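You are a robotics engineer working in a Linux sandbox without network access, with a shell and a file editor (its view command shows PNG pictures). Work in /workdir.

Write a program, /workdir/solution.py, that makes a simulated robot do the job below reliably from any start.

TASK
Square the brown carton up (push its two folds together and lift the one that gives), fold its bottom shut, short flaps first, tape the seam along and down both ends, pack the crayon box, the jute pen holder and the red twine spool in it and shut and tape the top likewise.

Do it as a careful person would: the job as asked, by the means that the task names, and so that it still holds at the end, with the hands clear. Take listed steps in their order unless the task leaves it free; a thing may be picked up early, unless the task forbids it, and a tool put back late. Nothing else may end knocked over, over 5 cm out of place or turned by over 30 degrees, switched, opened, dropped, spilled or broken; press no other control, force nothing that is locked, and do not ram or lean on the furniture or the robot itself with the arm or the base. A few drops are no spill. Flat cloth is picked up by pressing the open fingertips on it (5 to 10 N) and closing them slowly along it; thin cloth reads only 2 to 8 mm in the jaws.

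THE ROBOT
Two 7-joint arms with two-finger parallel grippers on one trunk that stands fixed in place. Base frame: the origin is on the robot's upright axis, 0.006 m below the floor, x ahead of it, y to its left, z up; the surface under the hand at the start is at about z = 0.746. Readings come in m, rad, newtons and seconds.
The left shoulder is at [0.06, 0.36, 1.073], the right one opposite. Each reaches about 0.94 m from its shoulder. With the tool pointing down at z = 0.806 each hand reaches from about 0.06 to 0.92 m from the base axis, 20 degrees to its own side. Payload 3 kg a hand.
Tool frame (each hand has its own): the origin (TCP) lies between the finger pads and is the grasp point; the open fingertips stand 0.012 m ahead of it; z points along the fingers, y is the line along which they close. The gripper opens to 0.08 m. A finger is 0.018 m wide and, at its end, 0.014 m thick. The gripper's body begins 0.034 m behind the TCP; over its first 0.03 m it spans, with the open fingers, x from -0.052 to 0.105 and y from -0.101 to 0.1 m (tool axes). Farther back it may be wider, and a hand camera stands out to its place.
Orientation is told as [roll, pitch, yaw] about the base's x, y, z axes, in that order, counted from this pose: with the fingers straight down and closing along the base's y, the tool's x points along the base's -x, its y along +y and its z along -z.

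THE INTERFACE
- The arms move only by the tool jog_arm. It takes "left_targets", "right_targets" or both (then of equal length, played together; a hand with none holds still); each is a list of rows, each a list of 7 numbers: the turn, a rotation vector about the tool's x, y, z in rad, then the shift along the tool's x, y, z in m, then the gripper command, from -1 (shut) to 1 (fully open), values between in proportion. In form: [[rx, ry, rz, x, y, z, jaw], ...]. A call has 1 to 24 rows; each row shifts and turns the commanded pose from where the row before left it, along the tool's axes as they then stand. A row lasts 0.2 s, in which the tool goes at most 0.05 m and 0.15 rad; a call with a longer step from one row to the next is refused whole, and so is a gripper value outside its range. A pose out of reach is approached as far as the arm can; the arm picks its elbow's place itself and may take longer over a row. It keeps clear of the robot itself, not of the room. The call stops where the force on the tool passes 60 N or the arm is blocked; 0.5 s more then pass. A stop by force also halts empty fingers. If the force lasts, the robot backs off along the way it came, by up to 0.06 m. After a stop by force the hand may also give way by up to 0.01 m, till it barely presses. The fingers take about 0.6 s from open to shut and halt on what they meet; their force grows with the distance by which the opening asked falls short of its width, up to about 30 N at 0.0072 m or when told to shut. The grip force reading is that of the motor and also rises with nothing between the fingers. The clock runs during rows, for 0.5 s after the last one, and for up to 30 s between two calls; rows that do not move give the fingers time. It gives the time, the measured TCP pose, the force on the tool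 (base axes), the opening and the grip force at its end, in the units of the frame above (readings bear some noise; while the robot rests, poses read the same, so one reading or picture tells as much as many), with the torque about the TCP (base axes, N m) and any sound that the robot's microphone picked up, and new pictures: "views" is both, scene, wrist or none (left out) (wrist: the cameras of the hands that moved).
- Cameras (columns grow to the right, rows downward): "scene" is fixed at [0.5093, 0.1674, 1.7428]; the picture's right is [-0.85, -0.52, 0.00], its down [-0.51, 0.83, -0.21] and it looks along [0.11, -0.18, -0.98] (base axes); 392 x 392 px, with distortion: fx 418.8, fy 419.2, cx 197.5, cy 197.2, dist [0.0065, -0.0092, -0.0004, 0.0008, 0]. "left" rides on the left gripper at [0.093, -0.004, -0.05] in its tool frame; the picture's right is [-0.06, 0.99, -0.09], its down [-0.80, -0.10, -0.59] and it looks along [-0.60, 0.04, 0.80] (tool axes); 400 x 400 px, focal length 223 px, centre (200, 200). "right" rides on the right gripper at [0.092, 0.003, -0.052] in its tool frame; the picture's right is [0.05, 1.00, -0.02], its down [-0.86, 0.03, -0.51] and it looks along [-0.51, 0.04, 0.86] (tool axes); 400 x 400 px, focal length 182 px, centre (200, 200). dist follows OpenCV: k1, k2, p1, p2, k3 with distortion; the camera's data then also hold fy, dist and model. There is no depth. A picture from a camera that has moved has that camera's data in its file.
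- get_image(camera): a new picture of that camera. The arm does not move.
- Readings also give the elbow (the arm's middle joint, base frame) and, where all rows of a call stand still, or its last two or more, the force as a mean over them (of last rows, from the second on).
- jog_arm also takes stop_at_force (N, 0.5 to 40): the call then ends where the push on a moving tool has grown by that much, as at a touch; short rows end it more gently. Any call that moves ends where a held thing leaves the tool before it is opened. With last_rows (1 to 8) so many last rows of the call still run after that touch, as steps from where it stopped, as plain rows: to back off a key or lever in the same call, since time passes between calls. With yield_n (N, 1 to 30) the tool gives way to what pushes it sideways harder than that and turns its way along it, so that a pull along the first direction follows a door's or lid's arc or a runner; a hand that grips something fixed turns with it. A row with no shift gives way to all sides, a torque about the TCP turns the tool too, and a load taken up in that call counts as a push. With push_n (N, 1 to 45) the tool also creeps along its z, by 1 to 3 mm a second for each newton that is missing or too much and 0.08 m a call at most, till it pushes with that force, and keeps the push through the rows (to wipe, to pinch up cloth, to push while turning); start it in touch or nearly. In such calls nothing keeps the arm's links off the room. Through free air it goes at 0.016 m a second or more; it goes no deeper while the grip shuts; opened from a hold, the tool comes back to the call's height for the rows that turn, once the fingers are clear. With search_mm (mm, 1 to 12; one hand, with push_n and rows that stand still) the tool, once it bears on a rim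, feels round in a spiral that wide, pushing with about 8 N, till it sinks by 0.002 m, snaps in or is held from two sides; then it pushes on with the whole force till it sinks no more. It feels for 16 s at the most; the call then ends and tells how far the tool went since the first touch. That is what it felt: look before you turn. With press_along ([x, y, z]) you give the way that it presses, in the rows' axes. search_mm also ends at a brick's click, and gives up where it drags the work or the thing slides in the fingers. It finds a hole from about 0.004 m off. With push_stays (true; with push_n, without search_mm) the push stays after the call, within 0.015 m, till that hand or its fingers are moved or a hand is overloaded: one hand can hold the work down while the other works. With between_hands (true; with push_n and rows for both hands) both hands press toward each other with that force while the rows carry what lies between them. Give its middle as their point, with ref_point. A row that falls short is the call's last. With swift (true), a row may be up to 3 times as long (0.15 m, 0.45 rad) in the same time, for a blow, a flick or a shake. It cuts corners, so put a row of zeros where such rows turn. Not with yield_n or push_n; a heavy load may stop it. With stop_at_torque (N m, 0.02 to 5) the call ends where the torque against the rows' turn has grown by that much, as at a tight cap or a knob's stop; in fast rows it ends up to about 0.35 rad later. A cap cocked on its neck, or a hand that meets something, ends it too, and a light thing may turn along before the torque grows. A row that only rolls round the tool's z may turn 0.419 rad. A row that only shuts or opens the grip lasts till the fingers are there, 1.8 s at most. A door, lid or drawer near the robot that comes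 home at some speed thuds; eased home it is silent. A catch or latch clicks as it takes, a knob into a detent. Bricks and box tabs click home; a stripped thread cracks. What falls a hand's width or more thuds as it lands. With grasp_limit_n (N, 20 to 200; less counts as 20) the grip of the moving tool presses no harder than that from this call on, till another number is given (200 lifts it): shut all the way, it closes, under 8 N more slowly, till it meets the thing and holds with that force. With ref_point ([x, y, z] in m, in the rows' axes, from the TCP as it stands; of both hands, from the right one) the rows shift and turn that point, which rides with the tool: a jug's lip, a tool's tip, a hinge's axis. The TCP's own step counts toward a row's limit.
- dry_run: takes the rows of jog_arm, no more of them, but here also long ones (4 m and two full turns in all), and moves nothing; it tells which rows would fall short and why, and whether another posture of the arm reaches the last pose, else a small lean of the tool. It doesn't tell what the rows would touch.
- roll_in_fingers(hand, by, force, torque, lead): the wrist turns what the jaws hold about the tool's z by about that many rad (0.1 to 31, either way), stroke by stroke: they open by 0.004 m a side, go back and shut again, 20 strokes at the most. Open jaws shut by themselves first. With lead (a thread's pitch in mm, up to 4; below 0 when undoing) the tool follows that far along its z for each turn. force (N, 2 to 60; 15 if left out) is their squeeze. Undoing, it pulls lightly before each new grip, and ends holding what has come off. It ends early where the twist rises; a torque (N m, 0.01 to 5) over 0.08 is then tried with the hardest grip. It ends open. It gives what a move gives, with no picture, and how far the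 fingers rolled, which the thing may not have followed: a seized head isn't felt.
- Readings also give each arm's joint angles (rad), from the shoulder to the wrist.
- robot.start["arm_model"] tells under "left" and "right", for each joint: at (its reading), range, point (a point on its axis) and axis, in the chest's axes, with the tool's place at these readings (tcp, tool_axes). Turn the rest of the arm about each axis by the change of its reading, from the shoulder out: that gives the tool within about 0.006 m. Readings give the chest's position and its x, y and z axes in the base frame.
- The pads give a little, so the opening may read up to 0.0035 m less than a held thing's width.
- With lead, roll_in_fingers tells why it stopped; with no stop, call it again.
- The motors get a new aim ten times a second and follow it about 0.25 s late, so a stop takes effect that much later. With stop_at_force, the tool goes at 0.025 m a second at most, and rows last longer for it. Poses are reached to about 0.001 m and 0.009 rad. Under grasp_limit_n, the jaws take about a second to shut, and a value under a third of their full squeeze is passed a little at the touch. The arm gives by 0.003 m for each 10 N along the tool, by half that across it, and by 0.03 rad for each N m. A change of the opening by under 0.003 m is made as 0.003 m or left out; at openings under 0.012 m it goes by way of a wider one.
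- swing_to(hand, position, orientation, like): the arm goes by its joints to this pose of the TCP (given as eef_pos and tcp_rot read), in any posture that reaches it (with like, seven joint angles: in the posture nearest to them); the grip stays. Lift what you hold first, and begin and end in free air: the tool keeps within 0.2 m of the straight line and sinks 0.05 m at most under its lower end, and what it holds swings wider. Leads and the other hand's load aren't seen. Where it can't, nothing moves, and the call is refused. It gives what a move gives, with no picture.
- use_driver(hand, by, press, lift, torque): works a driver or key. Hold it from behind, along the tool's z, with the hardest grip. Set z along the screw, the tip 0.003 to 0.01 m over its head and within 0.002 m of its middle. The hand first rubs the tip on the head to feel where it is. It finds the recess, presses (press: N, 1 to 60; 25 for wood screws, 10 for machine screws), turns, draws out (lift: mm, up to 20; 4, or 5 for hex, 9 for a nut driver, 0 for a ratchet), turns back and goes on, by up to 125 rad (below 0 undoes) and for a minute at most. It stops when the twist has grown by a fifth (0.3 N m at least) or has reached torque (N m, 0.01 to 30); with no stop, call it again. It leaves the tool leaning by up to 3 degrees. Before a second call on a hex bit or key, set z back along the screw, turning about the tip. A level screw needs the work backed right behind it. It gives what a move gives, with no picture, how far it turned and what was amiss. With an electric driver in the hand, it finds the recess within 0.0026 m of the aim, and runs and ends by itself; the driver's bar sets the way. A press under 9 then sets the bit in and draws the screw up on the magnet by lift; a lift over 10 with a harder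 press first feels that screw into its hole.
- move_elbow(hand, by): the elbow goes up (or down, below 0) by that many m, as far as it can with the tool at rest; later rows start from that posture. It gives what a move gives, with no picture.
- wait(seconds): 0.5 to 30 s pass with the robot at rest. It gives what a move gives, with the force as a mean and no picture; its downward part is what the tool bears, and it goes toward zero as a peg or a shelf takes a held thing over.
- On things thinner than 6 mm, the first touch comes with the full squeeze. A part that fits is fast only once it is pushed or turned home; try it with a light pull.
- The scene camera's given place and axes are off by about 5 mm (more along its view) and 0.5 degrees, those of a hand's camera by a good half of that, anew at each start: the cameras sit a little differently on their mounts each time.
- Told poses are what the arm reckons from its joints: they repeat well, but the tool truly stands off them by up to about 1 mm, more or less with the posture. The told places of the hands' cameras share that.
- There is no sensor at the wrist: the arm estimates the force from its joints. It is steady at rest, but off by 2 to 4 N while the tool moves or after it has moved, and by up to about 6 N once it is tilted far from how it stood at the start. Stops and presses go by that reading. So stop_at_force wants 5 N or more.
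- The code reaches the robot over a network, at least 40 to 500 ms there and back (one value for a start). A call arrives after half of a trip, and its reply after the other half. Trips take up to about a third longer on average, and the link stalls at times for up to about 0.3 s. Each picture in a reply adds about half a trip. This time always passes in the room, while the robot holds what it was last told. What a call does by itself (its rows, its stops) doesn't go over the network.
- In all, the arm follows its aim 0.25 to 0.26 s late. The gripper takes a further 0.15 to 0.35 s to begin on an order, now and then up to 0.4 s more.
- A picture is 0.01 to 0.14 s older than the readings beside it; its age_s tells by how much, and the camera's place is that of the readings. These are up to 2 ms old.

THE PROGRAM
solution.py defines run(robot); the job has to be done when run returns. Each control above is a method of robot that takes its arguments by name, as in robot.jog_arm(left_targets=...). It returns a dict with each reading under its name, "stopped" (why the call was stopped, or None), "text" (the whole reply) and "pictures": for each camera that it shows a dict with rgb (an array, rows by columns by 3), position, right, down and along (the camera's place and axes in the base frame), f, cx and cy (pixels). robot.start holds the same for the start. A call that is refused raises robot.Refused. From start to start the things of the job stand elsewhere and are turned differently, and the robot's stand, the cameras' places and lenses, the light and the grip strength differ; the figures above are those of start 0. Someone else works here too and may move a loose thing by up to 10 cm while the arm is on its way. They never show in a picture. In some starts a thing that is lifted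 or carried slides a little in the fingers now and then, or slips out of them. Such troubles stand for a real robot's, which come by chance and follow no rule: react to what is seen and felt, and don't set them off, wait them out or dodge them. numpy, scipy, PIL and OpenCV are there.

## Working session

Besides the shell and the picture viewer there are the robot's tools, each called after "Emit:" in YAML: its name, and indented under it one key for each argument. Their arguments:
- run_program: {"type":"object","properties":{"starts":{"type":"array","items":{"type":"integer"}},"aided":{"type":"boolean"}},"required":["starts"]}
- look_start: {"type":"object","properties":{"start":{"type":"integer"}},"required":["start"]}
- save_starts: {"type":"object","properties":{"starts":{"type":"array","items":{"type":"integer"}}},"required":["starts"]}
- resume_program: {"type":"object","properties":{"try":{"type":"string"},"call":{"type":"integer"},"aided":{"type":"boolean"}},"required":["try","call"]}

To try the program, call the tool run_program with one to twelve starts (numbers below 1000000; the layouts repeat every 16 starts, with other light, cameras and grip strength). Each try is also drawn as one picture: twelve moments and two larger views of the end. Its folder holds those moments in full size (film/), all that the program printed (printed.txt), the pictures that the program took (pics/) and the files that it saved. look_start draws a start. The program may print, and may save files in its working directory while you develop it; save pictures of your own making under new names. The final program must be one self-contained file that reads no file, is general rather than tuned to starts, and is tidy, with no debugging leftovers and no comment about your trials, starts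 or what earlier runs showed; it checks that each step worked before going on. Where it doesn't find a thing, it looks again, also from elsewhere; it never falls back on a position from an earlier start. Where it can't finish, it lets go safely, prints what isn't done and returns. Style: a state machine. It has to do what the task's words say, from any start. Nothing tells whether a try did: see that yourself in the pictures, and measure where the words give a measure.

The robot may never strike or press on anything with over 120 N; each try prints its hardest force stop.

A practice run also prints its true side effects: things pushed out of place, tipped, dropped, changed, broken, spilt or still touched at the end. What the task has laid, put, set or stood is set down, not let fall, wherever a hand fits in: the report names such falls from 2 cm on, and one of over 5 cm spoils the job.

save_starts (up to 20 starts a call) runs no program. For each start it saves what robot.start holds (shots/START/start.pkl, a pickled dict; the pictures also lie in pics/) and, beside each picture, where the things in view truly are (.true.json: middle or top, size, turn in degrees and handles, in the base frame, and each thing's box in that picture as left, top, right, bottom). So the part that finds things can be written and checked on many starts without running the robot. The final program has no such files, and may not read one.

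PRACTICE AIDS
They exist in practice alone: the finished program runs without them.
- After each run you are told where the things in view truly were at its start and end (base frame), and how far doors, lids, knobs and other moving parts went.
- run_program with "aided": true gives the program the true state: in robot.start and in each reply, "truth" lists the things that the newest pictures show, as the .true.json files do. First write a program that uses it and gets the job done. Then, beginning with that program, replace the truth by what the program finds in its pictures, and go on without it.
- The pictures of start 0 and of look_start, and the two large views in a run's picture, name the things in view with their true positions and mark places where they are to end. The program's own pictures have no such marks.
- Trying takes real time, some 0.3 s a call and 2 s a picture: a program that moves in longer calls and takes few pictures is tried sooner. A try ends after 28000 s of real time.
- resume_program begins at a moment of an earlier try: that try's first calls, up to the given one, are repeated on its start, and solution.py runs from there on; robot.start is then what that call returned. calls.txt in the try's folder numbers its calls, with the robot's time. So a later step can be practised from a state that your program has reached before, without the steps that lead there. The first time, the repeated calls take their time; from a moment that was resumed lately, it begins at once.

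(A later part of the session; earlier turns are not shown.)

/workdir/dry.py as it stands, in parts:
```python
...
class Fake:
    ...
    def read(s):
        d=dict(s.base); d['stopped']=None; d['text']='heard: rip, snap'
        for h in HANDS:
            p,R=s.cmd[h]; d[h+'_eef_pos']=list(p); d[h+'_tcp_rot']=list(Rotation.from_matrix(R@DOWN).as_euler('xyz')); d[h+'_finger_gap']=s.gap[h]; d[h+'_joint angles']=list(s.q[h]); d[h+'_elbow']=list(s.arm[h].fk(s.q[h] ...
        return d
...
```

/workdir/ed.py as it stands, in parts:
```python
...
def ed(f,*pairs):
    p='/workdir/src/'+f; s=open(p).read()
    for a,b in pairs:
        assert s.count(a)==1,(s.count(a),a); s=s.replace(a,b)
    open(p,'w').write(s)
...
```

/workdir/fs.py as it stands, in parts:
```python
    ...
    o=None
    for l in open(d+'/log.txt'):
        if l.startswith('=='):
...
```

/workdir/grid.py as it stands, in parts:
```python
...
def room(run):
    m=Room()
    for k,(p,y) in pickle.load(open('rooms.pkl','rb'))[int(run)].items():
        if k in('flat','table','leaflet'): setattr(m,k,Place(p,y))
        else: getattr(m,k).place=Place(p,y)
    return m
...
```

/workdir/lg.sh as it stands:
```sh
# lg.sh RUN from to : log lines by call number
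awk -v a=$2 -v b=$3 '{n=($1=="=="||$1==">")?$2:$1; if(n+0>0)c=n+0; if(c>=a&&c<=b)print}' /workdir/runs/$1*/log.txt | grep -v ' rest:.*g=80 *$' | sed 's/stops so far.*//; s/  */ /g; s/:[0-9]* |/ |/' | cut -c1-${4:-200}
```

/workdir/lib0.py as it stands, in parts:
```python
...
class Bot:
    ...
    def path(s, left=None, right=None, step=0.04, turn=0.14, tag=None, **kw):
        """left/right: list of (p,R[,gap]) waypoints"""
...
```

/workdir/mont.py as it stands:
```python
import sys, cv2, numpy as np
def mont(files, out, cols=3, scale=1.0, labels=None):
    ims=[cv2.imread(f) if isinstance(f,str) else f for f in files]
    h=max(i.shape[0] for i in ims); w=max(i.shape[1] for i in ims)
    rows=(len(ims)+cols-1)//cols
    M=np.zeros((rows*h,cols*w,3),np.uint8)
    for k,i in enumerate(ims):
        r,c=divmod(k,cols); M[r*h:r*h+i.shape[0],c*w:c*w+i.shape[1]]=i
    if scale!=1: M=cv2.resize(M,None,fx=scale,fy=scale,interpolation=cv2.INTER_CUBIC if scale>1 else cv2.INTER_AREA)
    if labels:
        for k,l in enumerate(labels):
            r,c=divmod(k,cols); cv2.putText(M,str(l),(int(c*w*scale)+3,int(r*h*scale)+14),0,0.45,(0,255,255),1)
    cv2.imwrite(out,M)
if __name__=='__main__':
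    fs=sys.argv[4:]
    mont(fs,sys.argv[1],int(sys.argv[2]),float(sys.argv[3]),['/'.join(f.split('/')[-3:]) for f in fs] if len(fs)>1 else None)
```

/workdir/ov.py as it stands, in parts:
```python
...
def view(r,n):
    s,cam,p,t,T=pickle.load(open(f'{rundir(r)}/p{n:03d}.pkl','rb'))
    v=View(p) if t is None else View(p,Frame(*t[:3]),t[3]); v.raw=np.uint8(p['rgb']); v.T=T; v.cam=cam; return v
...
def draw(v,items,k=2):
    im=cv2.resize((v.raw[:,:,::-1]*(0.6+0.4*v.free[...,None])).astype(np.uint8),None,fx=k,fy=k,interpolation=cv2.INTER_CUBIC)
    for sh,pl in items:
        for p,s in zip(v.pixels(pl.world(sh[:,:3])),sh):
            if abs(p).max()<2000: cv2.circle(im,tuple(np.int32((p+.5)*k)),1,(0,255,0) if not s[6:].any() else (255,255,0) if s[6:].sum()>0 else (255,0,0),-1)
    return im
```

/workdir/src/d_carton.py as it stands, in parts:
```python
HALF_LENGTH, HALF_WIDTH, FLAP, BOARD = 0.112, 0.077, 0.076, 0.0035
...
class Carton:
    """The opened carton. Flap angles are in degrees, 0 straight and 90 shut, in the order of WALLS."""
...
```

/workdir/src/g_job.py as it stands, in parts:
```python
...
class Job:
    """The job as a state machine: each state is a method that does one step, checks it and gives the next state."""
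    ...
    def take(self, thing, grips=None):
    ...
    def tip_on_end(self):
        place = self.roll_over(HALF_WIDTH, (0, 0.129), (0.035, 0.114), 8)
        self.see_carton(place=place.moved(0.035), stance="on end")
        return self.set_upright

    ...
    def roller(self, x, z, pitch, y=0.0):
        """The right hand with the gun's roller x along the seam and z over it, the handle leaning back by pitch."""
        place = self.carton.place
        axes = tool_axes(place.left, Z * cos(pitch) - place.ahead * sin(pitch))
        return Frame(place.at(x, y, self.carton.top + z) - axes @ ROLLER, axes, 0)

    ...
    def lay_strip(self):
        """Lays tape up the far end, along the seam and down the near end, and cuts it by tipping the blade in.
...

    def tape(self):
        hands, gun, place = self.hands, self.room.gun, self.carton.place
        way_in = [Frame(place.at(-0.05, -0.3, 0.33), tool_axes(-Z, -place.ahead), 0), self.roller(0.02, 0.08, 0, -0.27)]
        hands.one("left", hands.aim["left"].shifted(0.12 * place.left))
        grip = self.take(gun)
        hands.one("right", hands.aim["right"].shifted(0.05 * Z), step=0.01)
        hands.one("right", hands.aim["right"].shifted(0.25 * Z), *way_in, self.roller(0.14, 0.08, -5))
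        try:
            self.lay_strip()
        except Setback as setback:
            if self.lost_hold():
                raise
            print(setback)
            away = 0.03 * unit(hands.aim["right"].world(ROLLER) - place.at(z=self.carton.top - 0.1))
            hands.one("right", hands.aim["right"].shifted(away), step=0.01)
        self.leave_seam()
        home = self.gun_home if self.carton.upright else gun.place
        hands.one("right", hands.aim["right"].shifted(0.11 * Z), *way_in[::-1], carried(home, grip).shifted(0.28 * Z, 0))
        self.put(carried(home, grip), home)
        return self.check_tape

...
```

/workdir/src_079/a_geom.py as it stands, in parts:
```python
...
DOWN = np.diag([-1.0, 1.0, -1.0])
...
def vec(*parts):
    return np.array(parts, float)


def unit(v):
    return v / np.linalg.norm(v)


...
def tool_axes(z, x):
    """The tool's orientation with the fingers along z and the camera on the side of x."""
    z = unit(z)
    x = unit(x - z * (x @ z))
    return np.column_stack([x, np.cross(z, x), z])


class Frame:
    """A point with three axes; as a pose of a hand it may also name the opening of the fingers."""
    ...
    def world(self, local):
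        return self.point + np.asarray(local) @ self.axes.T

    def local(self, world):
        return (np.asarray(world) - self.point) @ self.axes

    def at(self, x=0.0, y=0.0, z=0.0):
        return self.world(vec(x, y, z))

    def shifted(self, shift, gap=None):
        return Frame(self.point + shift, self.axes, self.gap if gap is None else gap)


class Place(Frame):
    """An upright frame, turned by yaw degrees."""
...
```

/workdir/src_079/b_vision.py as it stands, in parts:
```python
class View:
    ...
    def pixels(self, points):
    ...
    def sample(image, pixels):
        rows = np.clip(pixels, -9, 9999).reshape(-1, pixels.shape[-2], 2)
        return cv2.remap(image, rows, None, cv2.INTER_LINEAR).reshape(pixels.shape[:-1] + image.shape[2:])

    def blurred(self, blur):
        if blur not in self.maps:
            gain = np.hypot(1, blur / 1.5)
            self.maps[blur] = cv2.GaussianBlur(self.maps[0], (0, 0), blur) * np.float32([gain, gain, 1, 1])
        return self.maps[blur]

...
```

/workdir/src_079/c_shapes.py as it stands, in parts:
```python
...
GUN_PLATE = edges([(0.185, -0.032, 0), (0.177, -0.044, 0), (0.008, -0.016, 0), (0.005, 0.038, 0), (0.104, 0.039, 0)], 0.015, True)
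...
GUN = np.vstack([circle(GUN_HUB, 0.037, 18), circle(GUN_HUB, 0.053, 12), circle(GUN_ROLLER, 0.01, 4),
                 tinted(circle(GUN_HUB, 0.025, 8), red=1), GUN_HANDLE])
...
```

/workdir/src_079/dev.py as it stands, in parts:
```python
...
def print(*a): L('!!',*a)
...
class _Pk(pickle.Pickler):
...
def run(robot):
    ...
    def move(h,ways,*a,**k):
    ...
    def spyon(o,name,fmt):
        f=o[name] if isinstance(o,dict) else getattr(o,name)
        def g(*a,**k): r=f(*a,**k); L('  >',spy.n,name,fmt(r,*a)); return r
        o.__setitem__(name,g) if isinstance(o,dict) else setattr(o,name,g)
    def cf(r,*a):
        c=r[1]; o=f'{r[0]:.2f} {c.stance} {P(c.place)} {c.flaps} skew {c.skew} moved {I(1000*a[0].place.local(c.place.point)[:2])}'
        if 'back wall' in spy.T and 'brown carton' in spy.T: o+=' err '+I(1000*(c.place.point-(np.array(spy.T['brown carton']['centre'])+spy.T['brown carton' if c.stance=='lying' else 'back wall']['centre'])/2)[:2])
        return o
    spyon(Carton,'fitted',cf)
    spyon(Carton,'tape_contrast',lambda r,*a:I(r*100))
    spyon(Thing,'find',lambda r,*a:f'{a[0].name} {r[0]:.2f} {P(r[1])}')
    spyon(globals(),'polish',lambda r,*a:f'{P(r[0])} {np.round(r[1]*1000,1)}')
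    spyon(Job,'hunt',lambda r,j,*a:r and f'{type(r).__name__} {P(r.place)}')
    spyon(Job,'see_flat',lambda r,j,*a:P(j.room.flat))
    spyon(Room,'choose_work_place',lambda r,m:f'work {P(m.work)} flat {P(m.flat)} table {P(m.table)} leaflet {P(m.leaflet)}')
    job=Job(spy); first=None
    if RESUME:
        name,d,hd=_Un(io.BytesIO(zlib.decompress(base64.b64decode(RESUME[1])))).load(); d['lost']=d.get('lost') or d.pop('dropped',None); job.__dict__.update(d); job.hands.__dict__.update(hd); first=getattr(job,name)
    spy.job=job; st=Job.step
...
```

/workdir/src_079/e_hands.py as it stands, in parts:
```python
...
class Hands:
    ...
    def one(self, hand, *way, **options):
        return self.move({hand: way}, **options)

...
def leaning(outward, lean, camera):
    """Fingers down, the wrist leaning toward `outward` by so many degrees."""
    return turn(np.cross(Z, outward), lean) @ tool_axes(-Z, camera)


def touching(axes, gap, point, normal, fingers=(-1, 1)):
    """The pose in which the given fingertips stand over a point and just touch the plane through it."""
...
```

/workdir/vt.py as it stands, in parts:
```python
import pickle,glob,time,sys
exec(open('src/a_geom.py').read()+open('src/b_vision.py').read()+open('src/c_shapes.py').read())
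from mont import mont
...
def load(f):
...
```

```bash
cd /workdir && cat build.py ov.py ed.py && cat > x.py <<'EOF'
def _tape(self):
    hands, gun, place = self.hands, self.room.gun, self.carton.place
    way_in = [Frame(place.at(-0.05, -0.3, 0.33), tool_axes(-Z, -place.ahead), 0), self.roller(0.02, 0.08, 0, -0.27)]
    hands.one("left", hands.aim["left"].shifted(0.12 * place.left))
    grip = self.take(gun)
    hands.view("right")
    hands.one("right", hands.aim["right"].shifted(0.05 * Z), step=0.01)
    hands.view("right")
    hands.one("right", hands.aim["right"].shifted(0.25 * Z))
    hands.view("right")
    hands.one("right", way_in[0])
    hands.view("right")
    hands.one("right", way_in[1])
    hands.view("right")
    hands.one("right", self.roller(0.14, 0.08, -5))
    hands.view("right")
_tape.__name__='tape'
Job.tape=_tape
EOF
python3 build.py from=runs/082_start43/s125_tape.pkl x=x.py
```

```text
"""build.py final | build.py [stop=a,b] [from=runs/X/sNNN_state.pkl]"""
import sys,glob,base64,zlib,os
o=dict(a.split('=') if '=' in a else (a,1) for a in sys.argv[1:])
s=''.join(open(f).read() for f in sorted(glob.glob('/workdir/src/?_*.py')))
if 'final' not in o:
    r=None
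    if 'from' in o: f=glob.glob(o['from'])[0]; r=(int(os.path.basename(f)[1:4]),base64.b64encode(zlib.compress(open(f,'rb').read())).decode()); print(f)
    s+=open('/workdir/src/dev.py').read()+f"RESUME={r!r}\nSTOP={str(o.get('stop','')).split(',')!r}\n"
if 'x' in o: s+=open(o['x']).read()
open('/workdir/solution.py','w').write(s); compile(s,'solution.py','exec')
"""offline vision helpers on saved runs"""
import warnings;warnings.simplefilter('ignore')
import sys,glob,pickle,time,numpy as np
exec(''.join(open(f).read() for f in sorted(glob.glob('src/?_*.py'))))
from mont import mont
np.set_printoptions(precision=3,suppress=True,linewidth=170)
class _Un(pickle.Unpickler):
    def persistent_load(s,k): return globals()[k]
P=lambda p:f'{np.int32(p.point[:2]*1000)}/{p.yaw:.0f}'
def rundir(r): return glob.glob(f'runs/{r}')[0]
def state(r,call):
    f=[x for x in sorted(glob.glob(rundir(r)+'/s[0-9]*.pkl')) if int(x.split('/s')[-1][:3])<=call][-1]
    return _Un(open(f,'rb')).load()[1]
def view(r,n):
    s,cam,p,t,T=pickle.load(open(f'{rundir(r)}/p{n:03d}.pkl','rb'))
    v=View(p) if t is None else View(p,Frame(*t[:3]),t[3]); v.raw=np.uint8(p['rgb']); v.T=T; v.cam=cam; return v
NAMES=dict(gun='red tape gun',box='crayon box',spool='red twine spool',holder='jute pen holder')
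def draw(v,items,k=2):
    im=cv2.resize((v.raw[:,:,::-1]*(0.6+0.4*v.free[...,None])).astype(np.uint8),None,fx=k,fy=k,interpolation=cv2.INTER_CUBIC)
    for sh,pl in items:
        for p,s in zip(v.pixels(pl.world(sh[:,:3])),sh):
            if abs(p).max()<2000: cv2.circle(im,tuple(np.int32((p+.5)*k)),1,(0,255,0) if not s[6:].any() else (255,255,0) if s[6:].sum()>0 else (255,0,0),-1)
    return im
"""tiny edit helper: ed(file,(old,new),...) ; func(file,name,text) replaces a def"""
import re
def ed(f,*pairs):
    p='/workdir/src/'+f; s=open(p).read()
    for a,b in pairs:
        assert s.count(a)==1,(s.count(a),a); s=s.replace(a,b)
    open(p,'w').write(s)
def func(f,name,text):
    p='/workdir/src/'+f; s=open(p).read()
    ms=list(re.finditer(r'^( *)def '+name+r'\(.*\n(?:\n*\1 +.*\n)+',s,re.M)); assert len(ms)==1,(name,len(ms)); m=ms[0]
    text=text.strip('\n')
    open(p,'w').write(s[:m.start()]+(text+'\n'+s[m.end():] if text else s[m.end():].lstrip('\n')))
runs/082_start43/s125_tape.pkl
```

Emit:
resume_program:
  try: "082_start43"
  call: 125
  aided: true

```text
start 43: the program ran to its end; ended at 285 s after 20 calls; force stops 0; side effects: tape gun is still touched; picture: runs/083_start43/film.png
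truly, at the start (base frame, m): brown carton middle [0.604, 0.11, 0.74], turned -91.0 degrees; crayon box middle [0.735, 0.303, 0.75], turned -153.0 degrees; brown carton inside top [0.557, 0.11, 0.817], turned -91.0 degrees; jute pen holder middle [0.598, 0.411, 0.771], turned 32.0 degrees; red twine spool middle [0.477, 0.39, 0.76], turned 40.0 degrees; brown carton back bottom flap middle [0.511, -0.039, 0.75], turned to 0.0 degrees (shut 90.0, open 0.0); brown carton right bottom flap middle [0.515, -0.075, 0.743], turned to -0.0 degrees (shut 90.0, open 0.0); brown carton back wall middle [0.603, -0.04, 0.75], turned to 178.0 degrees (shut 90.0, open 0.0); brown carton front bottom flap middle [0.513, 0.11, 0.74], turned to 0.0 degrees (shut 90.0, open 0.0); brown carton right wall middle [0.602, -0.076, 0.743], turned to 2.0 degrees (shut 90.0, open 0.0); brown carton left bottom flap middle [0.517, 0.146, 0.747], turned to 0.0 degrees (shut 90.0, open 0.0); brown carton left wall middle [0.604, 0.145, 0.747], turned to 2.0 degrees (shut 90.0, open 0.0); brown carton back top flap middle [0.694, -0.041, 0.75], turned to 0.0 degrees (shut 90.0, open 0.0); brown carton right top flap middle [0.69, -0.076, 0.743], turned to -0.0 degrees (shut 90.0, open 0.0)
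truly, at the end (base frame, m): brown carton middle [0.57, 0.069, 0.868], turned 178.0 degrees; crayon box middle [0.735, 0.303, 0.75], turned -153.0 degrees; jute pen holder middle [0.56, 0.498, 0.771], turned 35.0 degrees; red twine spool middle [0.477, 0.39, 0.76], turned 40.0 degrees; red tape gun middle [0.768, 0.003, 1.141], turned 103.0 degrees; brown carton left bottom flap middle [0.637, -0.009, 0.917], turned to 89.7 degrees (shut 90.0, open 0.0); brown carton front bottom flap middle [0.568, 0.042, 0.948], turned to 45.5 degrees (shut 90.0, open 0.0); brown carton back bottom flap middle [0.558, -0.057, 0.948], turned to 45.6 degrees (shut 90.0, open 0.0); brown carton left wall middle [0.675, -0.013, 0.868], turned to 87.4 degrees (shut 90.0, open 0.0); brown carton right bottom flap middle [0.489, -0.006, 0.916], turned to 90.7 degrees (shut 90.0, open 0.0); brown carton back wall middle [0.557, -0.084, 0.868], turned to 92.6 degrees (shut 90.0, open 0.0); brown carton right wall middle [0.451, -0.003, 0.868], turned to 87.4 degrees (shut 90.0, open 0.0); brown carton left top flap middle [0.675, -0.013, 0.78], turned to 0.0 degrees (shut 90.0, open 0.0); carton leaflet middle [0.946, 0.07, 0.871], turned -86.0 degrees; brown carton front top flap middle [0.57, 0.068, 0.776], turned to 1.2 degrees (shut 90.0, open 0.0)
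truly, parts that move: brown carton back bottom flap turns from 90 (shut) to 0 (open) degrees: 0 at the start, 0 to 90.3 on the way, 45.6 at the end; brown carton right bottom flap turns from 90 (shut) to 0 (open) degrees: -0 at the start, -0 to 171.1 on the way, 90.7 at the end; brown carton back wall turns from 90 (shut) to 0 (open) degrees: 178 at the start, 86.2 to 178 on the way, 92.6 at the end; brown carton front bottom flap turns from 90 (shut) to 0 (open) degrees: 0 at the start, 0 to 90.3 on the way, 45.5 at the end; brown carton right wall turns from 90 (shut) to 0 (open) degrees: 2 at the start, 2 to 93.8 on the way, 87.4 at the end; brown carton left bottom flap turns from 90 (shut) to 0 (open) degrees: 0 at the start, 0 to 169.1 on the way, 89.7 at the end; brown carton left wall turns from 90 (shut) to 0 (open) degrees: 2 at the start, 2 to 93.8 on the way, 87.4 at the end; brown carton back top flap turns from 90 (shut) to 0 (open) degrees: 0 at the start, -0.2 to 0.6 on the way, 0.5 at the end
```

```bash
cd /workdir && bash lg.sh 083_start43 133 150 | cut -c1-130; cat > t.py <<'EOF'
from ov import *
ims=[]
for n in (135,139,141,145):
    s,cam,p,t,T=pickle.load(open(f'runs/083_start43/p{n:03d}.pkl','rb'))
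    v=view('083_start43',n); tool=Frame(*t[:3])
    g=Frame(tool.at(z=0.029),tool.axes@DOWN)
    ims.append(draw(v,[(GUN,g),(GUN_PLATE,g)],1.5))
mont(ims,'v/a.png',2,1)
EOF
python3 t.py
```

```text
 133 take | r 685,-347,768 F=1,0,0 g=60 
 134 take | r 686,-347,768 F=1,0,0 g=22 T=-0.12 
 136 _tape | r 685,-347,818 F=1,0,-5 g=22 T=0.15 gun:719,-316,818/20
 138 _tape | r 684,-348,1068 F=2,-1,-6 g=22 T=-0.03 gun:716,-317,1052/20/t19
 140 _tape | r 507,-309,1068 F=2,0,-6 g=22 T=0.04 gun:548,-293,1053/-1/t19
 142 _tape | r 614,-281,1187 F=0,1,-7 g=22 T=-0.24 gun:632,-266,1146/89/t109
 144 _tape | r 754,-14,1184 F=0,0,-6 g=22 T=-0.16 gun:768,1,1142/103/t109 leaflet:946,70,871/-86
!! Not done: shutting and taping the bottom, packing the crayon box, packing the twine spool, packing the pen holder, shutting and
== end 145 BB=46 FB=46 LB=90 RB=91 FT=1 LW=87 gun:768,3,1141/103/t109
```

View /workdir/v/a.png

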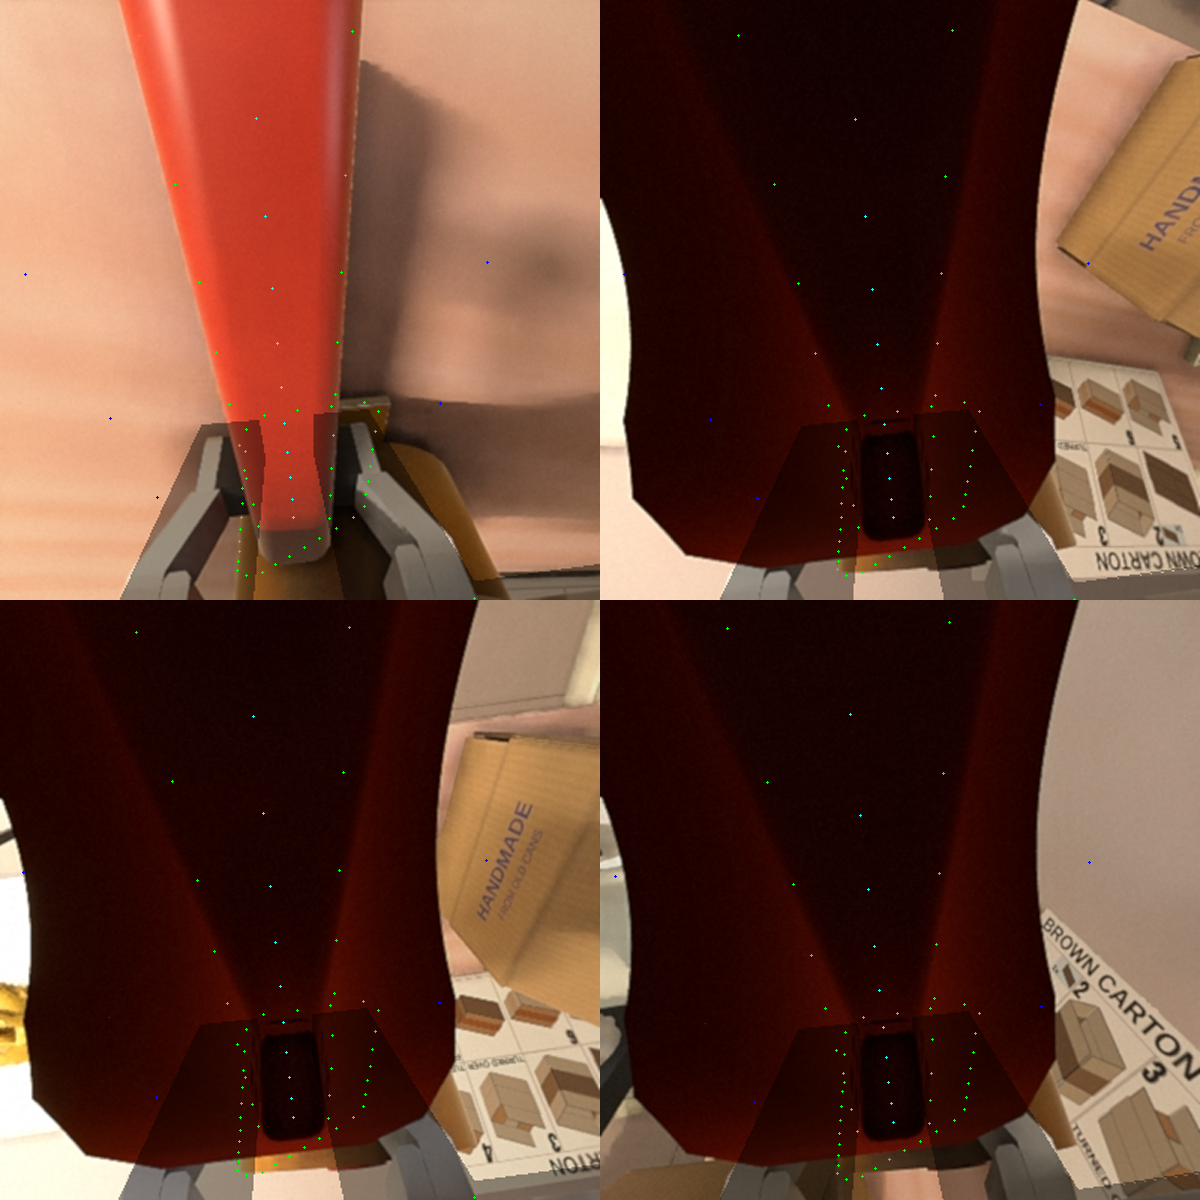

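```bash
cd /workdir && python3 - <<'EOF'
from ed import *
ed('b_vision.py',('''    def blurred(self, blur):''','''    def red_share(self):
        return self.maps[0][..., 2].mean()

    def blurred(self, blur):'''))
ed('g_job.py',('''    def tape(self):
''','''    def straighten_gun(self):
        """The left fingertips push the gun's plate back to where it was before it sagged in the right fingers."""
        hands, left, was, hanging = self.hands, self.carton.place.left, self.hands.aim["right"], self.roller(0, 0.08, 0)
        push = touching(leaning(left, 45, left), 0.02, hanging.at(-0.11, 0, 0.028), left)
        hands.move({"left": [push.shifted(0.14 * left)], "right": [hanging]})
        hands.one("left", push.shifted(0.05 * left), push, push, step=0.008)
        hands.move({"left": [push.shifted(0.14 * left)], "right": [hanging, was]})

    def tape(self):
'''),
('''        grip = self.take(gun)
''','''        grip = self.take(gun)
        handle = hands.view("right").red_share()
'''),
('''        try:
            self.lay_strip()
''','''        if hands.view("right").red_share() > 1.12 * handle:  # the handle has come nearer to the camera
            self.straighten_gun()
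        try:
            self.lay_strip()
'''))
ed('dev.py',("    spyon(Carton,'fitted',cf)\n","    spyon(Carton,'fitted',cf)\n    spyon(View,'red_share',lambda r,*a:f'{r:.3f}')\n"))
EOF
python3 build.py from=runs/082_start43/s125_tape.pkl stop=tip_on_end,recover; python3 tv.py 082_start46 0,1,5,6 0.9
```

```text
runs/082_start43/s125_tape.pkl
```

Emit:
resume_program:
  try: "082_start43"
  call: 125
  aided: true

```text
start 43: the program ran to its end; ended at 417 s after 74 calls; force stops 0; side effects: none; picture: runs/084_start43/film.png
truly, at the start (base frame, m): brown carton middle [0.604, 0.11, 0.74], turned -91.0 degrees; crayon box middle [0.735, 0.303, 0.75], turned -153.0 degrees; brown carton inside top [0.557, 0.11, 0.817], turned -91.0 degrees; jute pen holder middle [0.598, 0.411, 0.771], turned 32.0 degrees; red twine spool middle [0.477, 0.39, 0.76], turned 40.0 degrees; brown carton back bottom flap middle [0.511, -0.039, 0.75], turned to 0.0 degrees (shut 90.0, open 0.0); brown carton right bottom flap middle [0.515, -0.075, 0.743], turned to -0.0 degrees (shut 90.0, open 0.0); brown carton back wall middle [0.603, -0.04, 0.75], turned to 178.0 degrees (shut 90.0, open 0.0); brown carton front bottom flap middle [0.513, 0.11, 0.74], turned to 0.0 degrees (shut 90.0, open 0.0); brown carton right wall middle [0.602, -0.076, 0.743], turned to 2.0 degrees (shut 90.0, open 0.0); brown carton left bottom flap middle [0.517, 0.146, 0.747], turned to 0.0 degrees (shut 90.0, open 0.0); brown carton left wall middle [0.604, 0.145, 0.747], turned to 2.0 degrees (shut 90.0, open 0.0); brown carton back top flap middle [0.694, -0.041, 0.75], turned to 0.0 degrees (shut 90.0, open 0.0); brown carton right top flap middle [0.69, -0.076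, 0.743], turned to -0.0 degrees (shut 90.0, open 0.0)
truly, at the end (base frame, m): brown carton middle [0.569, 0.069, 0.868], turned 178.0 degrees; crayon box middle [0.735, 0.303, 0.75], turned -153.0 degrees; brown carton inside top [0.566, -0.008, 0.915], turned 178.0 degrees; jute pen holder middle [0.56, 0.498, 0.771], turned 35.0 degrees; red twine spool middle [0.477, 0.39, 0.76], turned 40.0 degrees; brown carton right bottom flap middle [0.489, -0.006, 0.917], turned to 90.6 degrees (shut 90.0, open 0.0); brown carton back bottom flap middle [0.558, -0.046, 0.921], turned to 90.2 degrees (shut 90.0, open 0.0); brown carton front bottom flap middle [0.568, 0.031, 0.921], turned to 90.3 degrees (shut 90.0, open 0.0); brown carton back wall middle [0.557, -0.084, 0.868], turned to 92.6 degrees (shut 90.0, open 0.0); brown carton right wall middle [0.451, -0.003, 0.868], turned to 87.4 degrees (shut 90.0, open 0.0); brown carton left bottom flap middle [0.637, -0.009, 0.917], turned to 90.1 degrees (shut 90.0, open 0.0); brown carton right top flap middle [0.451, -0.003, 0.78], turned to -0.0 degrees (shut 90.0, open 0.0); brown carton back top flap middle [0.557, -0.084, 0.776], turned to 0.8 degrees (shut 90.0, open 0.0); brown carton left wall middle [0.675, -0.012, 0.868], turned to 87.4 degrees (shut 90.0, open 0.0); brown carton front top flap middle [0.569, 0.068, 0.776], turned to 1.2 degrees (shut 90.0, open 0.0)
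truly, parts that move: brown carton back bottom flap turns from 90 (shut) to 0 (open) degrees: 0 at the start, 0 to 90.3 on the way, 90.2 at the end; brown carton right bottom flap turns from 90 (shut) to 0 (open) degrees: -0 at the start, -0 to 90.7 on the way, 90.6 at the end; brown carton back wall turns from 90 (shut) to 0 (open) degrees: 178 at the start, 92.6 to 178 on the way, 92.6 at the end; brown carton front bottom flap turns from 90 (shut) to 0 (open) degrees: 0 at the start, 0 to 90.4 on the way, 90.3 at the end; brown carton right wall turns from 90 (shut) to 0 (open) degrees: 2 at the start, 2 to 87.4 on the way, 87.4 at the end; brown carton left bottom flap turns from 90 (shut) to 0 (open) degrees: 0 at the start, 0 to 90.1 on the way, 90.1 at the end; brown carton left wall turns from 90 (shut) to 0 (open) degrees: 2 at the start, 2 to 87.4 on the way, 87.4 at the end; brown carton back top flap turns from 90 (shut) to 0 (open) degrees: 0 at the start, 0 to 1.5 on the way, 0.8 at the end
```

```bash
cd /workdir && bash lg.sh 084_start43 134 250 150 | grep -v push_at
```

```text
 134 take | r 686,-347,769 F=2,0,0 g=22 T=-0.05 
 > 135 red_share 0.204
 136 tape | r 686,-348,818 F=1,-1,-5 g=22 T=0.08 gun:719,-317,817/20
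 138 tape | r 754,-13,1184 F=0,0,-7 g=22 T=-0.29 gun:768,3,1143/103/t109 leaflet:946,70,871/-86
 > 139 red_share 0.583
 140 straighten_gun | l 601,172,1085 F=-1,2,1 g=20 T=-0.15 | r 598,-10,1188 F=1,0,-7 g=22 T=-0.30 gun:616,6,1148/89/t109
 141 straighten_gun | l 599,33,1086 F=-1,4,1 g=20 T=-0.01 gun:615,-10,1145/-91/t88
 142 straighten_gun | l 601,171,1085 F=0,1,1 g=20 T=0.04 | r 754,-13,1183 F=1,0,-7 g=22 T=-0.20 gun:768,-12,1139/-168/t89
 143 hold_seam | l 493,-10,995 F=0,-1,1 g=80 
 144 hold_seam | l 493,-11,935 e=1,-2,10 r=0 F=-2,0,20 g=77 BB=90 FB=90
 145 lay_strip | r 805,-13,1035 F=1,0,-6 g=22 T=-0.37 gun:804,-12,989/-178/t89
 158 <genexpr> | r 809,-14,1039 F=6,0,-8 g=23 T=-0.97 rip gun:803,-13,993/-178/t89
 159 lay_strip | r 810,-14,1054 F=5,0,-8 g=23 T=-1.00 gun:803,-13,1008/-178/t89
 161 lay_strip | r 742,-12,1103 e=1,0,5 r=1 F=2,0,2 g=22 T=0.36 rip gun:747,-11,1056/-178/t89
 162 lay_strip | r 645,-12,1119 e=2,0,5 r=1 F=3,0,3 g=22 T=-0.01 rip, rip gun:661,-10,1075/-138/t89
 163 leave_seam | l 496,230,1044 F=1,-1,0 g=80 gun:661,-10,1075/-144/t89
 165 lay_strip | r 334,-7,1065 F=1,0,-4 g=22 T=-0.31 rip, rip, rip, riprip, rip gun:378,-6,1055/-2/t89
 166 hold_seam | l 603,-3,1000 F=-1,0,0 g=60 
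 167 hold_seam | l 603,-4,937 e=1,-1,7 r=0 F=-2,0,15 g=60 
 168 lay_strip | r 292,-6,1061 F=2,0,-6 g=22 T=0.06 gun:337,-5,1054/-2/t90
 180 lay_strip | r 304,-6,1002 F=-3,0,-5 g=23 T=0.42 rip gun:349,-5,991/-2/t90
 181 lay_strip | r 366,-7,1048 F=-4,1,-5 g=24 T=0.46 snap gun:403,-6,1019/-2/t90
 182 lay_strip | r 335,-6,1048 F=2,0,-7 g=24 T=-0.11 gun:372,-6,1019/-2/t90
 183 leave_seam | l 496,230,1043 F=1,0,0 g=60 
 185 tape | r 688,-347,1048 F=1,0,-5 g=22 T=0.16 gun:723,-316,1043/20/t5
 186 put | r 688,-348,788 F=0,-1,-4 g=22 T=-0.11 gun:723,-316,781/20/t5
 187 put | r 688,-347,770 e=2,0,4 r=0 F=1,0,-2 g=22 T=0.05 row 8 (right hand): changed by as much as was asked; the com gun:723,-316,768/20
 188 put | r 688,-347,770 F=1,0,0 g=36 
 189 put | r 689,-346,970 F=2,0,-1 g=36 
== 189 check_tape t=396 BB=90 FB=90 LB=90 RB=91 BT=1 FT=1 LW=87
 > 199 fitted 0.36 along 563,-8,739/-2.1 (90, 90, 90, 90) skew 1 moved 1,2 err 0,0
 > 199 tape_contrast 26,27,27,27,28,27,29,28,29,27,32,25,24,16,15
== 199 tip_on_end t=416 BB=90 FB=90 LB=90 RB=91 BT=1 FT=1 LW=87
!! Not done: packing the crayon box, packing the twine spool, packing the pen holder, shutting and taping the top
== end 199 BB=90 FB=90 LB=90 RB=91 BT=1 FT=1 LW=87
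```

View /workdir/v/a.png

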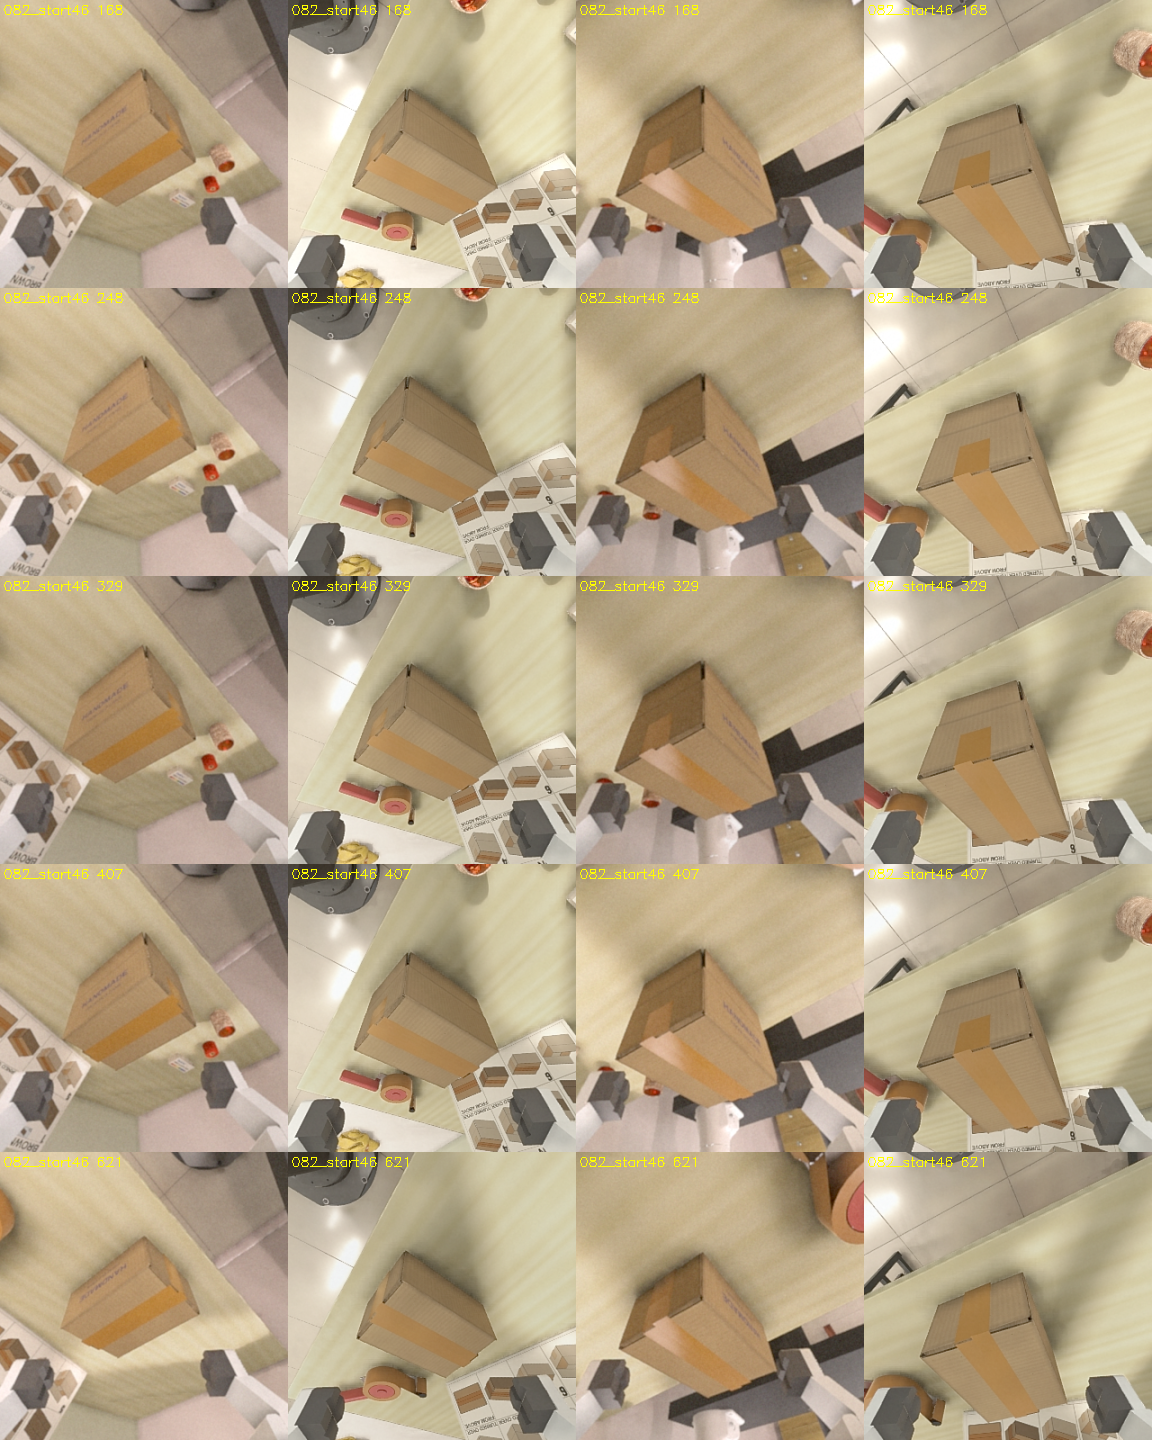

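```bash
cd /workdir; cat > t.py <<'EOF'
from ov import *
import re,os
out=[]
for d in sorted(glob.glob('runs/05[1-9]_*')+glob.glob('runs/0[678][0-9]_*')):
    if not os.path.exists(d+'/log.txt'): continue
    log=open(d+'/log.txt').read(); r=d[5:]
    for m in re.finditer(r'> (\d+) fitted \S+ along (\S+)/(\S+) .*skew (\S+) .*\n +> (\d+) tape_contrast (\S+)',log):
        n=int(m[5]); up='set_upright' in log[:m.start()] or ' pack' in log[:m.start()]
        ns=[k for k in range(n-9,n+1) if os.path.exists(f'{d}/p{k:03d}.pkl')][-4:]
        try: vs=[view(r,k) for k in ns]
        except Exception as e: continue
        c=Carton(Place(np.array(eval(m[2]))/1000,float(m[3])),'along',(90,)*4,up,float(m[4]),True)
        for v in vs: v.maps=None; v.T=None
        line=[(vec(x,0,c.top),Z) for x in np.linspace(-0.1,0.1,11)]+[(vec(e*(HALF_LENGTH+0.002),0,c.top-dn),e*X) for e in(-1,1) for dn in (0.018,0.032)]
        ys=np.arange(-60,61,2)/1000
        prof=np.full((15,4,len(ys),3),np.nan)
        for i,(p,nn) in enumerate(line):
            for j,v in enumerate(vs):
                if unit(c.place.local(v.origin)-p)@nn>0.2: prof[i,j]=v.sample(v.rgb,v.pixels(c.place.world(p+np.outer(ys,Y))))
        out.append((r,n,up,prof))
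pickle.dump(out,open('prof.pkl','wb')); print(len(out))
im=np.vstack([np.hstack([np.pad(np.nan_to_num(p[rows,j]),((0,0),(0,3),(0,0))) for rows,j in (([11,12],0),([13,14],1),([13,14],3))]).repeat(5,0) for r,n,u,p in out]).repeat(3,1)
im=np.uint8(np.pad(im,((0,0),(150,0),(0,0))))[:,:,::-1].copy()
for k,(r,n,u,p) in enumerate(out): cv2.putText(im,f'{k} {r.replace("start","")} {n}',(0,10*k+9),0,.33,(255,255,255))
cv2.imwrite('v/a.png',im)
EOF
python3 t.py
```

```text
82
```

View /workdir/v/a.png

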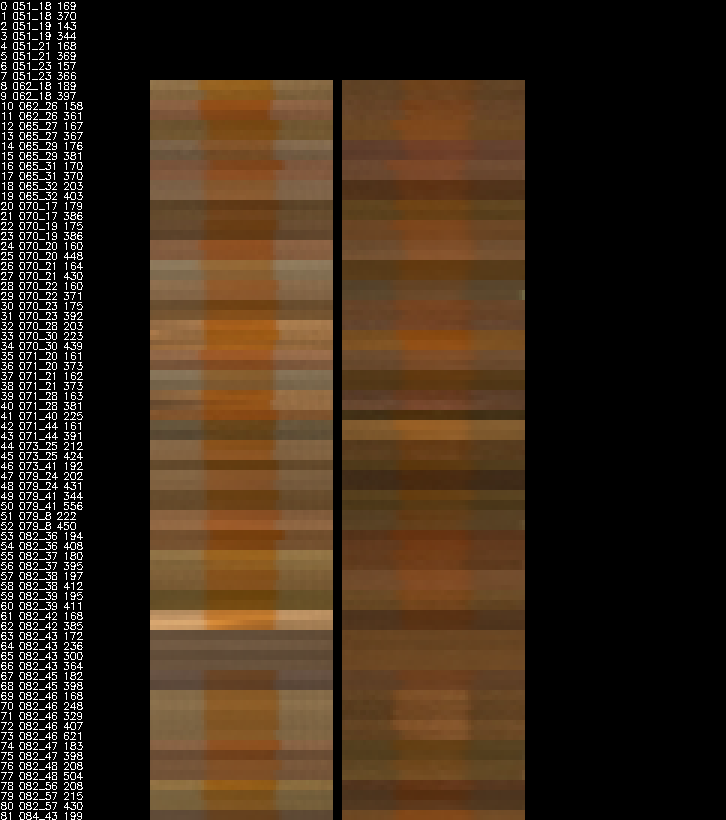

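```bash
cd /workdir && cat > t.py <<'EOF'
import pickle,numpy as np,warnings;warnings.simplefilter('ignore')
D=pickle.load(open('prof.pkl','rb'))[8:]
ix=lambda y:(y+60)//2
def m1(p,i=8,o=40):
    r,b=p[...,0],p[...,2]; s=[ix(-i),ix(i),ix(-o),ix(o)]
    f=np.stack([(r-b)/(r+b+10),np.log(r+10)])[...,s]
    c=(f[...,:2].min(-1)-f[...,2:].mean(-1)).max(0)
    return np.nanmax(c,1)
def m2(p,i=8,o=40):
    r,b=p[...,0],p[...,2]; s=[ix(-i),ix(i),ix(-o),ix(o)]
    f=np.log(np.maximum(r-b,0)+10)[...,s]
    return np.nanmax(f[...,:2].min(-1)-f[...,2:].mean(-1),1)
for m in (m1,m2):
  for o in (40,54):
    V=np.array([m(p,8,o) for r,n,u,p in D]); no=np.array([r=='082_start43' for r,*_ in D])
    print(m.__name__,o,'top',np.sort(V[~no,:11].min(1))[:4].round(2),'near',np.sort(V[~no,11:13].min(1))[:4].round(2),'far',np.sort(V[~no,13:].min(1))[:4].round(2),'none',np.sort(V[no,11:].ravel())[-4:].round(2))
EOF
python3 t.py; bash lg.sh 082_start56 238 275 210
```

```text
m1 40 top [0.19 0.19 0.2  0.21] near [0.16 0.17 0.19 0.19] far [0.1  0.11 0.11 0.11] none [0.01 0.01 0.01 0.01]
m1 54 top [0.19 0.2  0.2  0.2 ] near [0.16 0.17 0.19 0.19] far [0.11 0.11 0.11 0.12] none [0.01 0.01 0.01 0.01]
m2 40 top [0.3  0.31 0.31 0.32] near [0.31 0.31 0.32 0.33] far [0.19 0.21 0.21 0.21] none [0.   0.   0.   0.01]
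m2 54 top [0.28 0.29 0.32 0.32] near [0.32 0.32 0.32 0.33] far [0.18 0.21 0.21 0.22] none [0.01 0.01 0.01 0.02]
 > 238 fitted 0.54 along 515,-319,732/-0.8 (0, 0, 0, 0) skew -2 moved 1,3 err 0,1
== 238 spread t=505 BB=90 FB=90 LB=90 RB=90 FT=1 LW=88
 239 spread | l 516,-262,905 F=-1,1,1 g=60 | r 514,-377,906 F=0,1,0 g=60 
 240 spread | l 518,-192,849 e=1,1,3 r=0 F=-2,4,7 g=60 | r 514,-448,849 e=0,-2,2 r=0 F=0,-2,6 g=60 BT=-97 FT=-97
 241 spread | l 517,-214,988 F=-2,-1,-1 g=60 | r 514,-425,989 F=1,0,0 g=60 BT=-48 FT=-48
 > 246 fitted 0.47 along 514,-319,732/-1.1 (0, 0, -45, -48) skew -3 moved -1,0 err 0,1
== 246 pack t=524 BB=90 FB=90 LB=90 RB=90 BT=-48 FT=-48 LW=88
 247 make_way | l 350,270,1079 F=-1,0,0 g=80 
 249 approach | r 756,-361,974 F=1,-1,2 g=72 
 250 approach | r 756,-362,883 F=1,0,1 g=72 
 > 251 find crayon box 0.47 754,-325,732/94.6
 > 251 find crayon box 0.47 754,-325,732/94.6
 > 251 polish 754,-325,732/94.4 [50.1 26. 23.1]
 252 approach | r 756,-359,804 F=0,0,0 g=72 
 > 253 find crayon box 0.34 754,-326,732/94.4
 > 253 find crayon box 0.34 754,-326,732/94.4
 > 253 polish 754,-326,732/94.5 [50. 24.9 23. ]
 254 take | r 758,-359,755 F=1,-1,0 g=72 RT=11 the right forearm leant on something, up to 8 N
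!! pack: the right forearm leant on something, up to 8 N
 255 retrace | r 756,-358,803 F=1,0,-1 g=72 carton:503,-244,786/0/t90 wall:511,-398,786/0 the right forearm leant on something, up to 8 N
 256 retrace | r 756,-361,884 F=0,0,0 g=72 
 257 retrace | r 756,-361,974 F=0,0,0 g=72 
 258 let_go | l 350,270,1080 F=0,1,0 g=80 
 259 let_go | r 756,-361,998 F=0,0,0 g=72 
== 259 recover t=546 BB=90 FB=90 LB=90 RB=90 BT=-48 FT=-48 RT=1 LW=88
 > 264 fitted 0.49 along 506,-320,732/0.0 (0, 0, -45, -48) skew -3 moved -8,-1 err -1,1
== 264 pack t=550 BB=90 FB=90 LB=90 RB=90 BT=-48 FT=-48 RT=1 LW=88
 265 make_way | l 350,270,1079 F=-2,0,1 g=80 
 267 approach | r 756,-360,975 F=0,0,1 g=72 
 268 approach | r 757,-359,884 F=0,0,0 g=72 
 > 269 find crayon box 0.45 754,-325,732/95.5
 > 269 find crayon box 0.45 754,-325,732/95.5
 > 269 polish 754,-325,732/94.3 [50.1 26.1 23.1]
 270 approach | r 757,-358,805 F=0,0,1 g=72 
 > 271 find crayon box 0.34 756,-326,732/93.4
 > 271 find crayon box 0.34 756,-326,732/93.4
 > 271 polish 754,-327,732/94.6 [50. 24.8 24. ]
 272 take | r 758,-360,756 F=0,0,1 g=72 RT=4 the right forearm leant on something, up to 7 N
!! pack: the right forearm leant on something, up to 7 N
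 273 retrace | r 756,-358,803 F=0,-1,-1 g=72 the right forearm leant on something, up to 6 N
 274 retrace | r 757,-359,884 F=0,2,0 g=72 
 275 retrace | r 757,-359,974 F=0,1,0 g=72 
```

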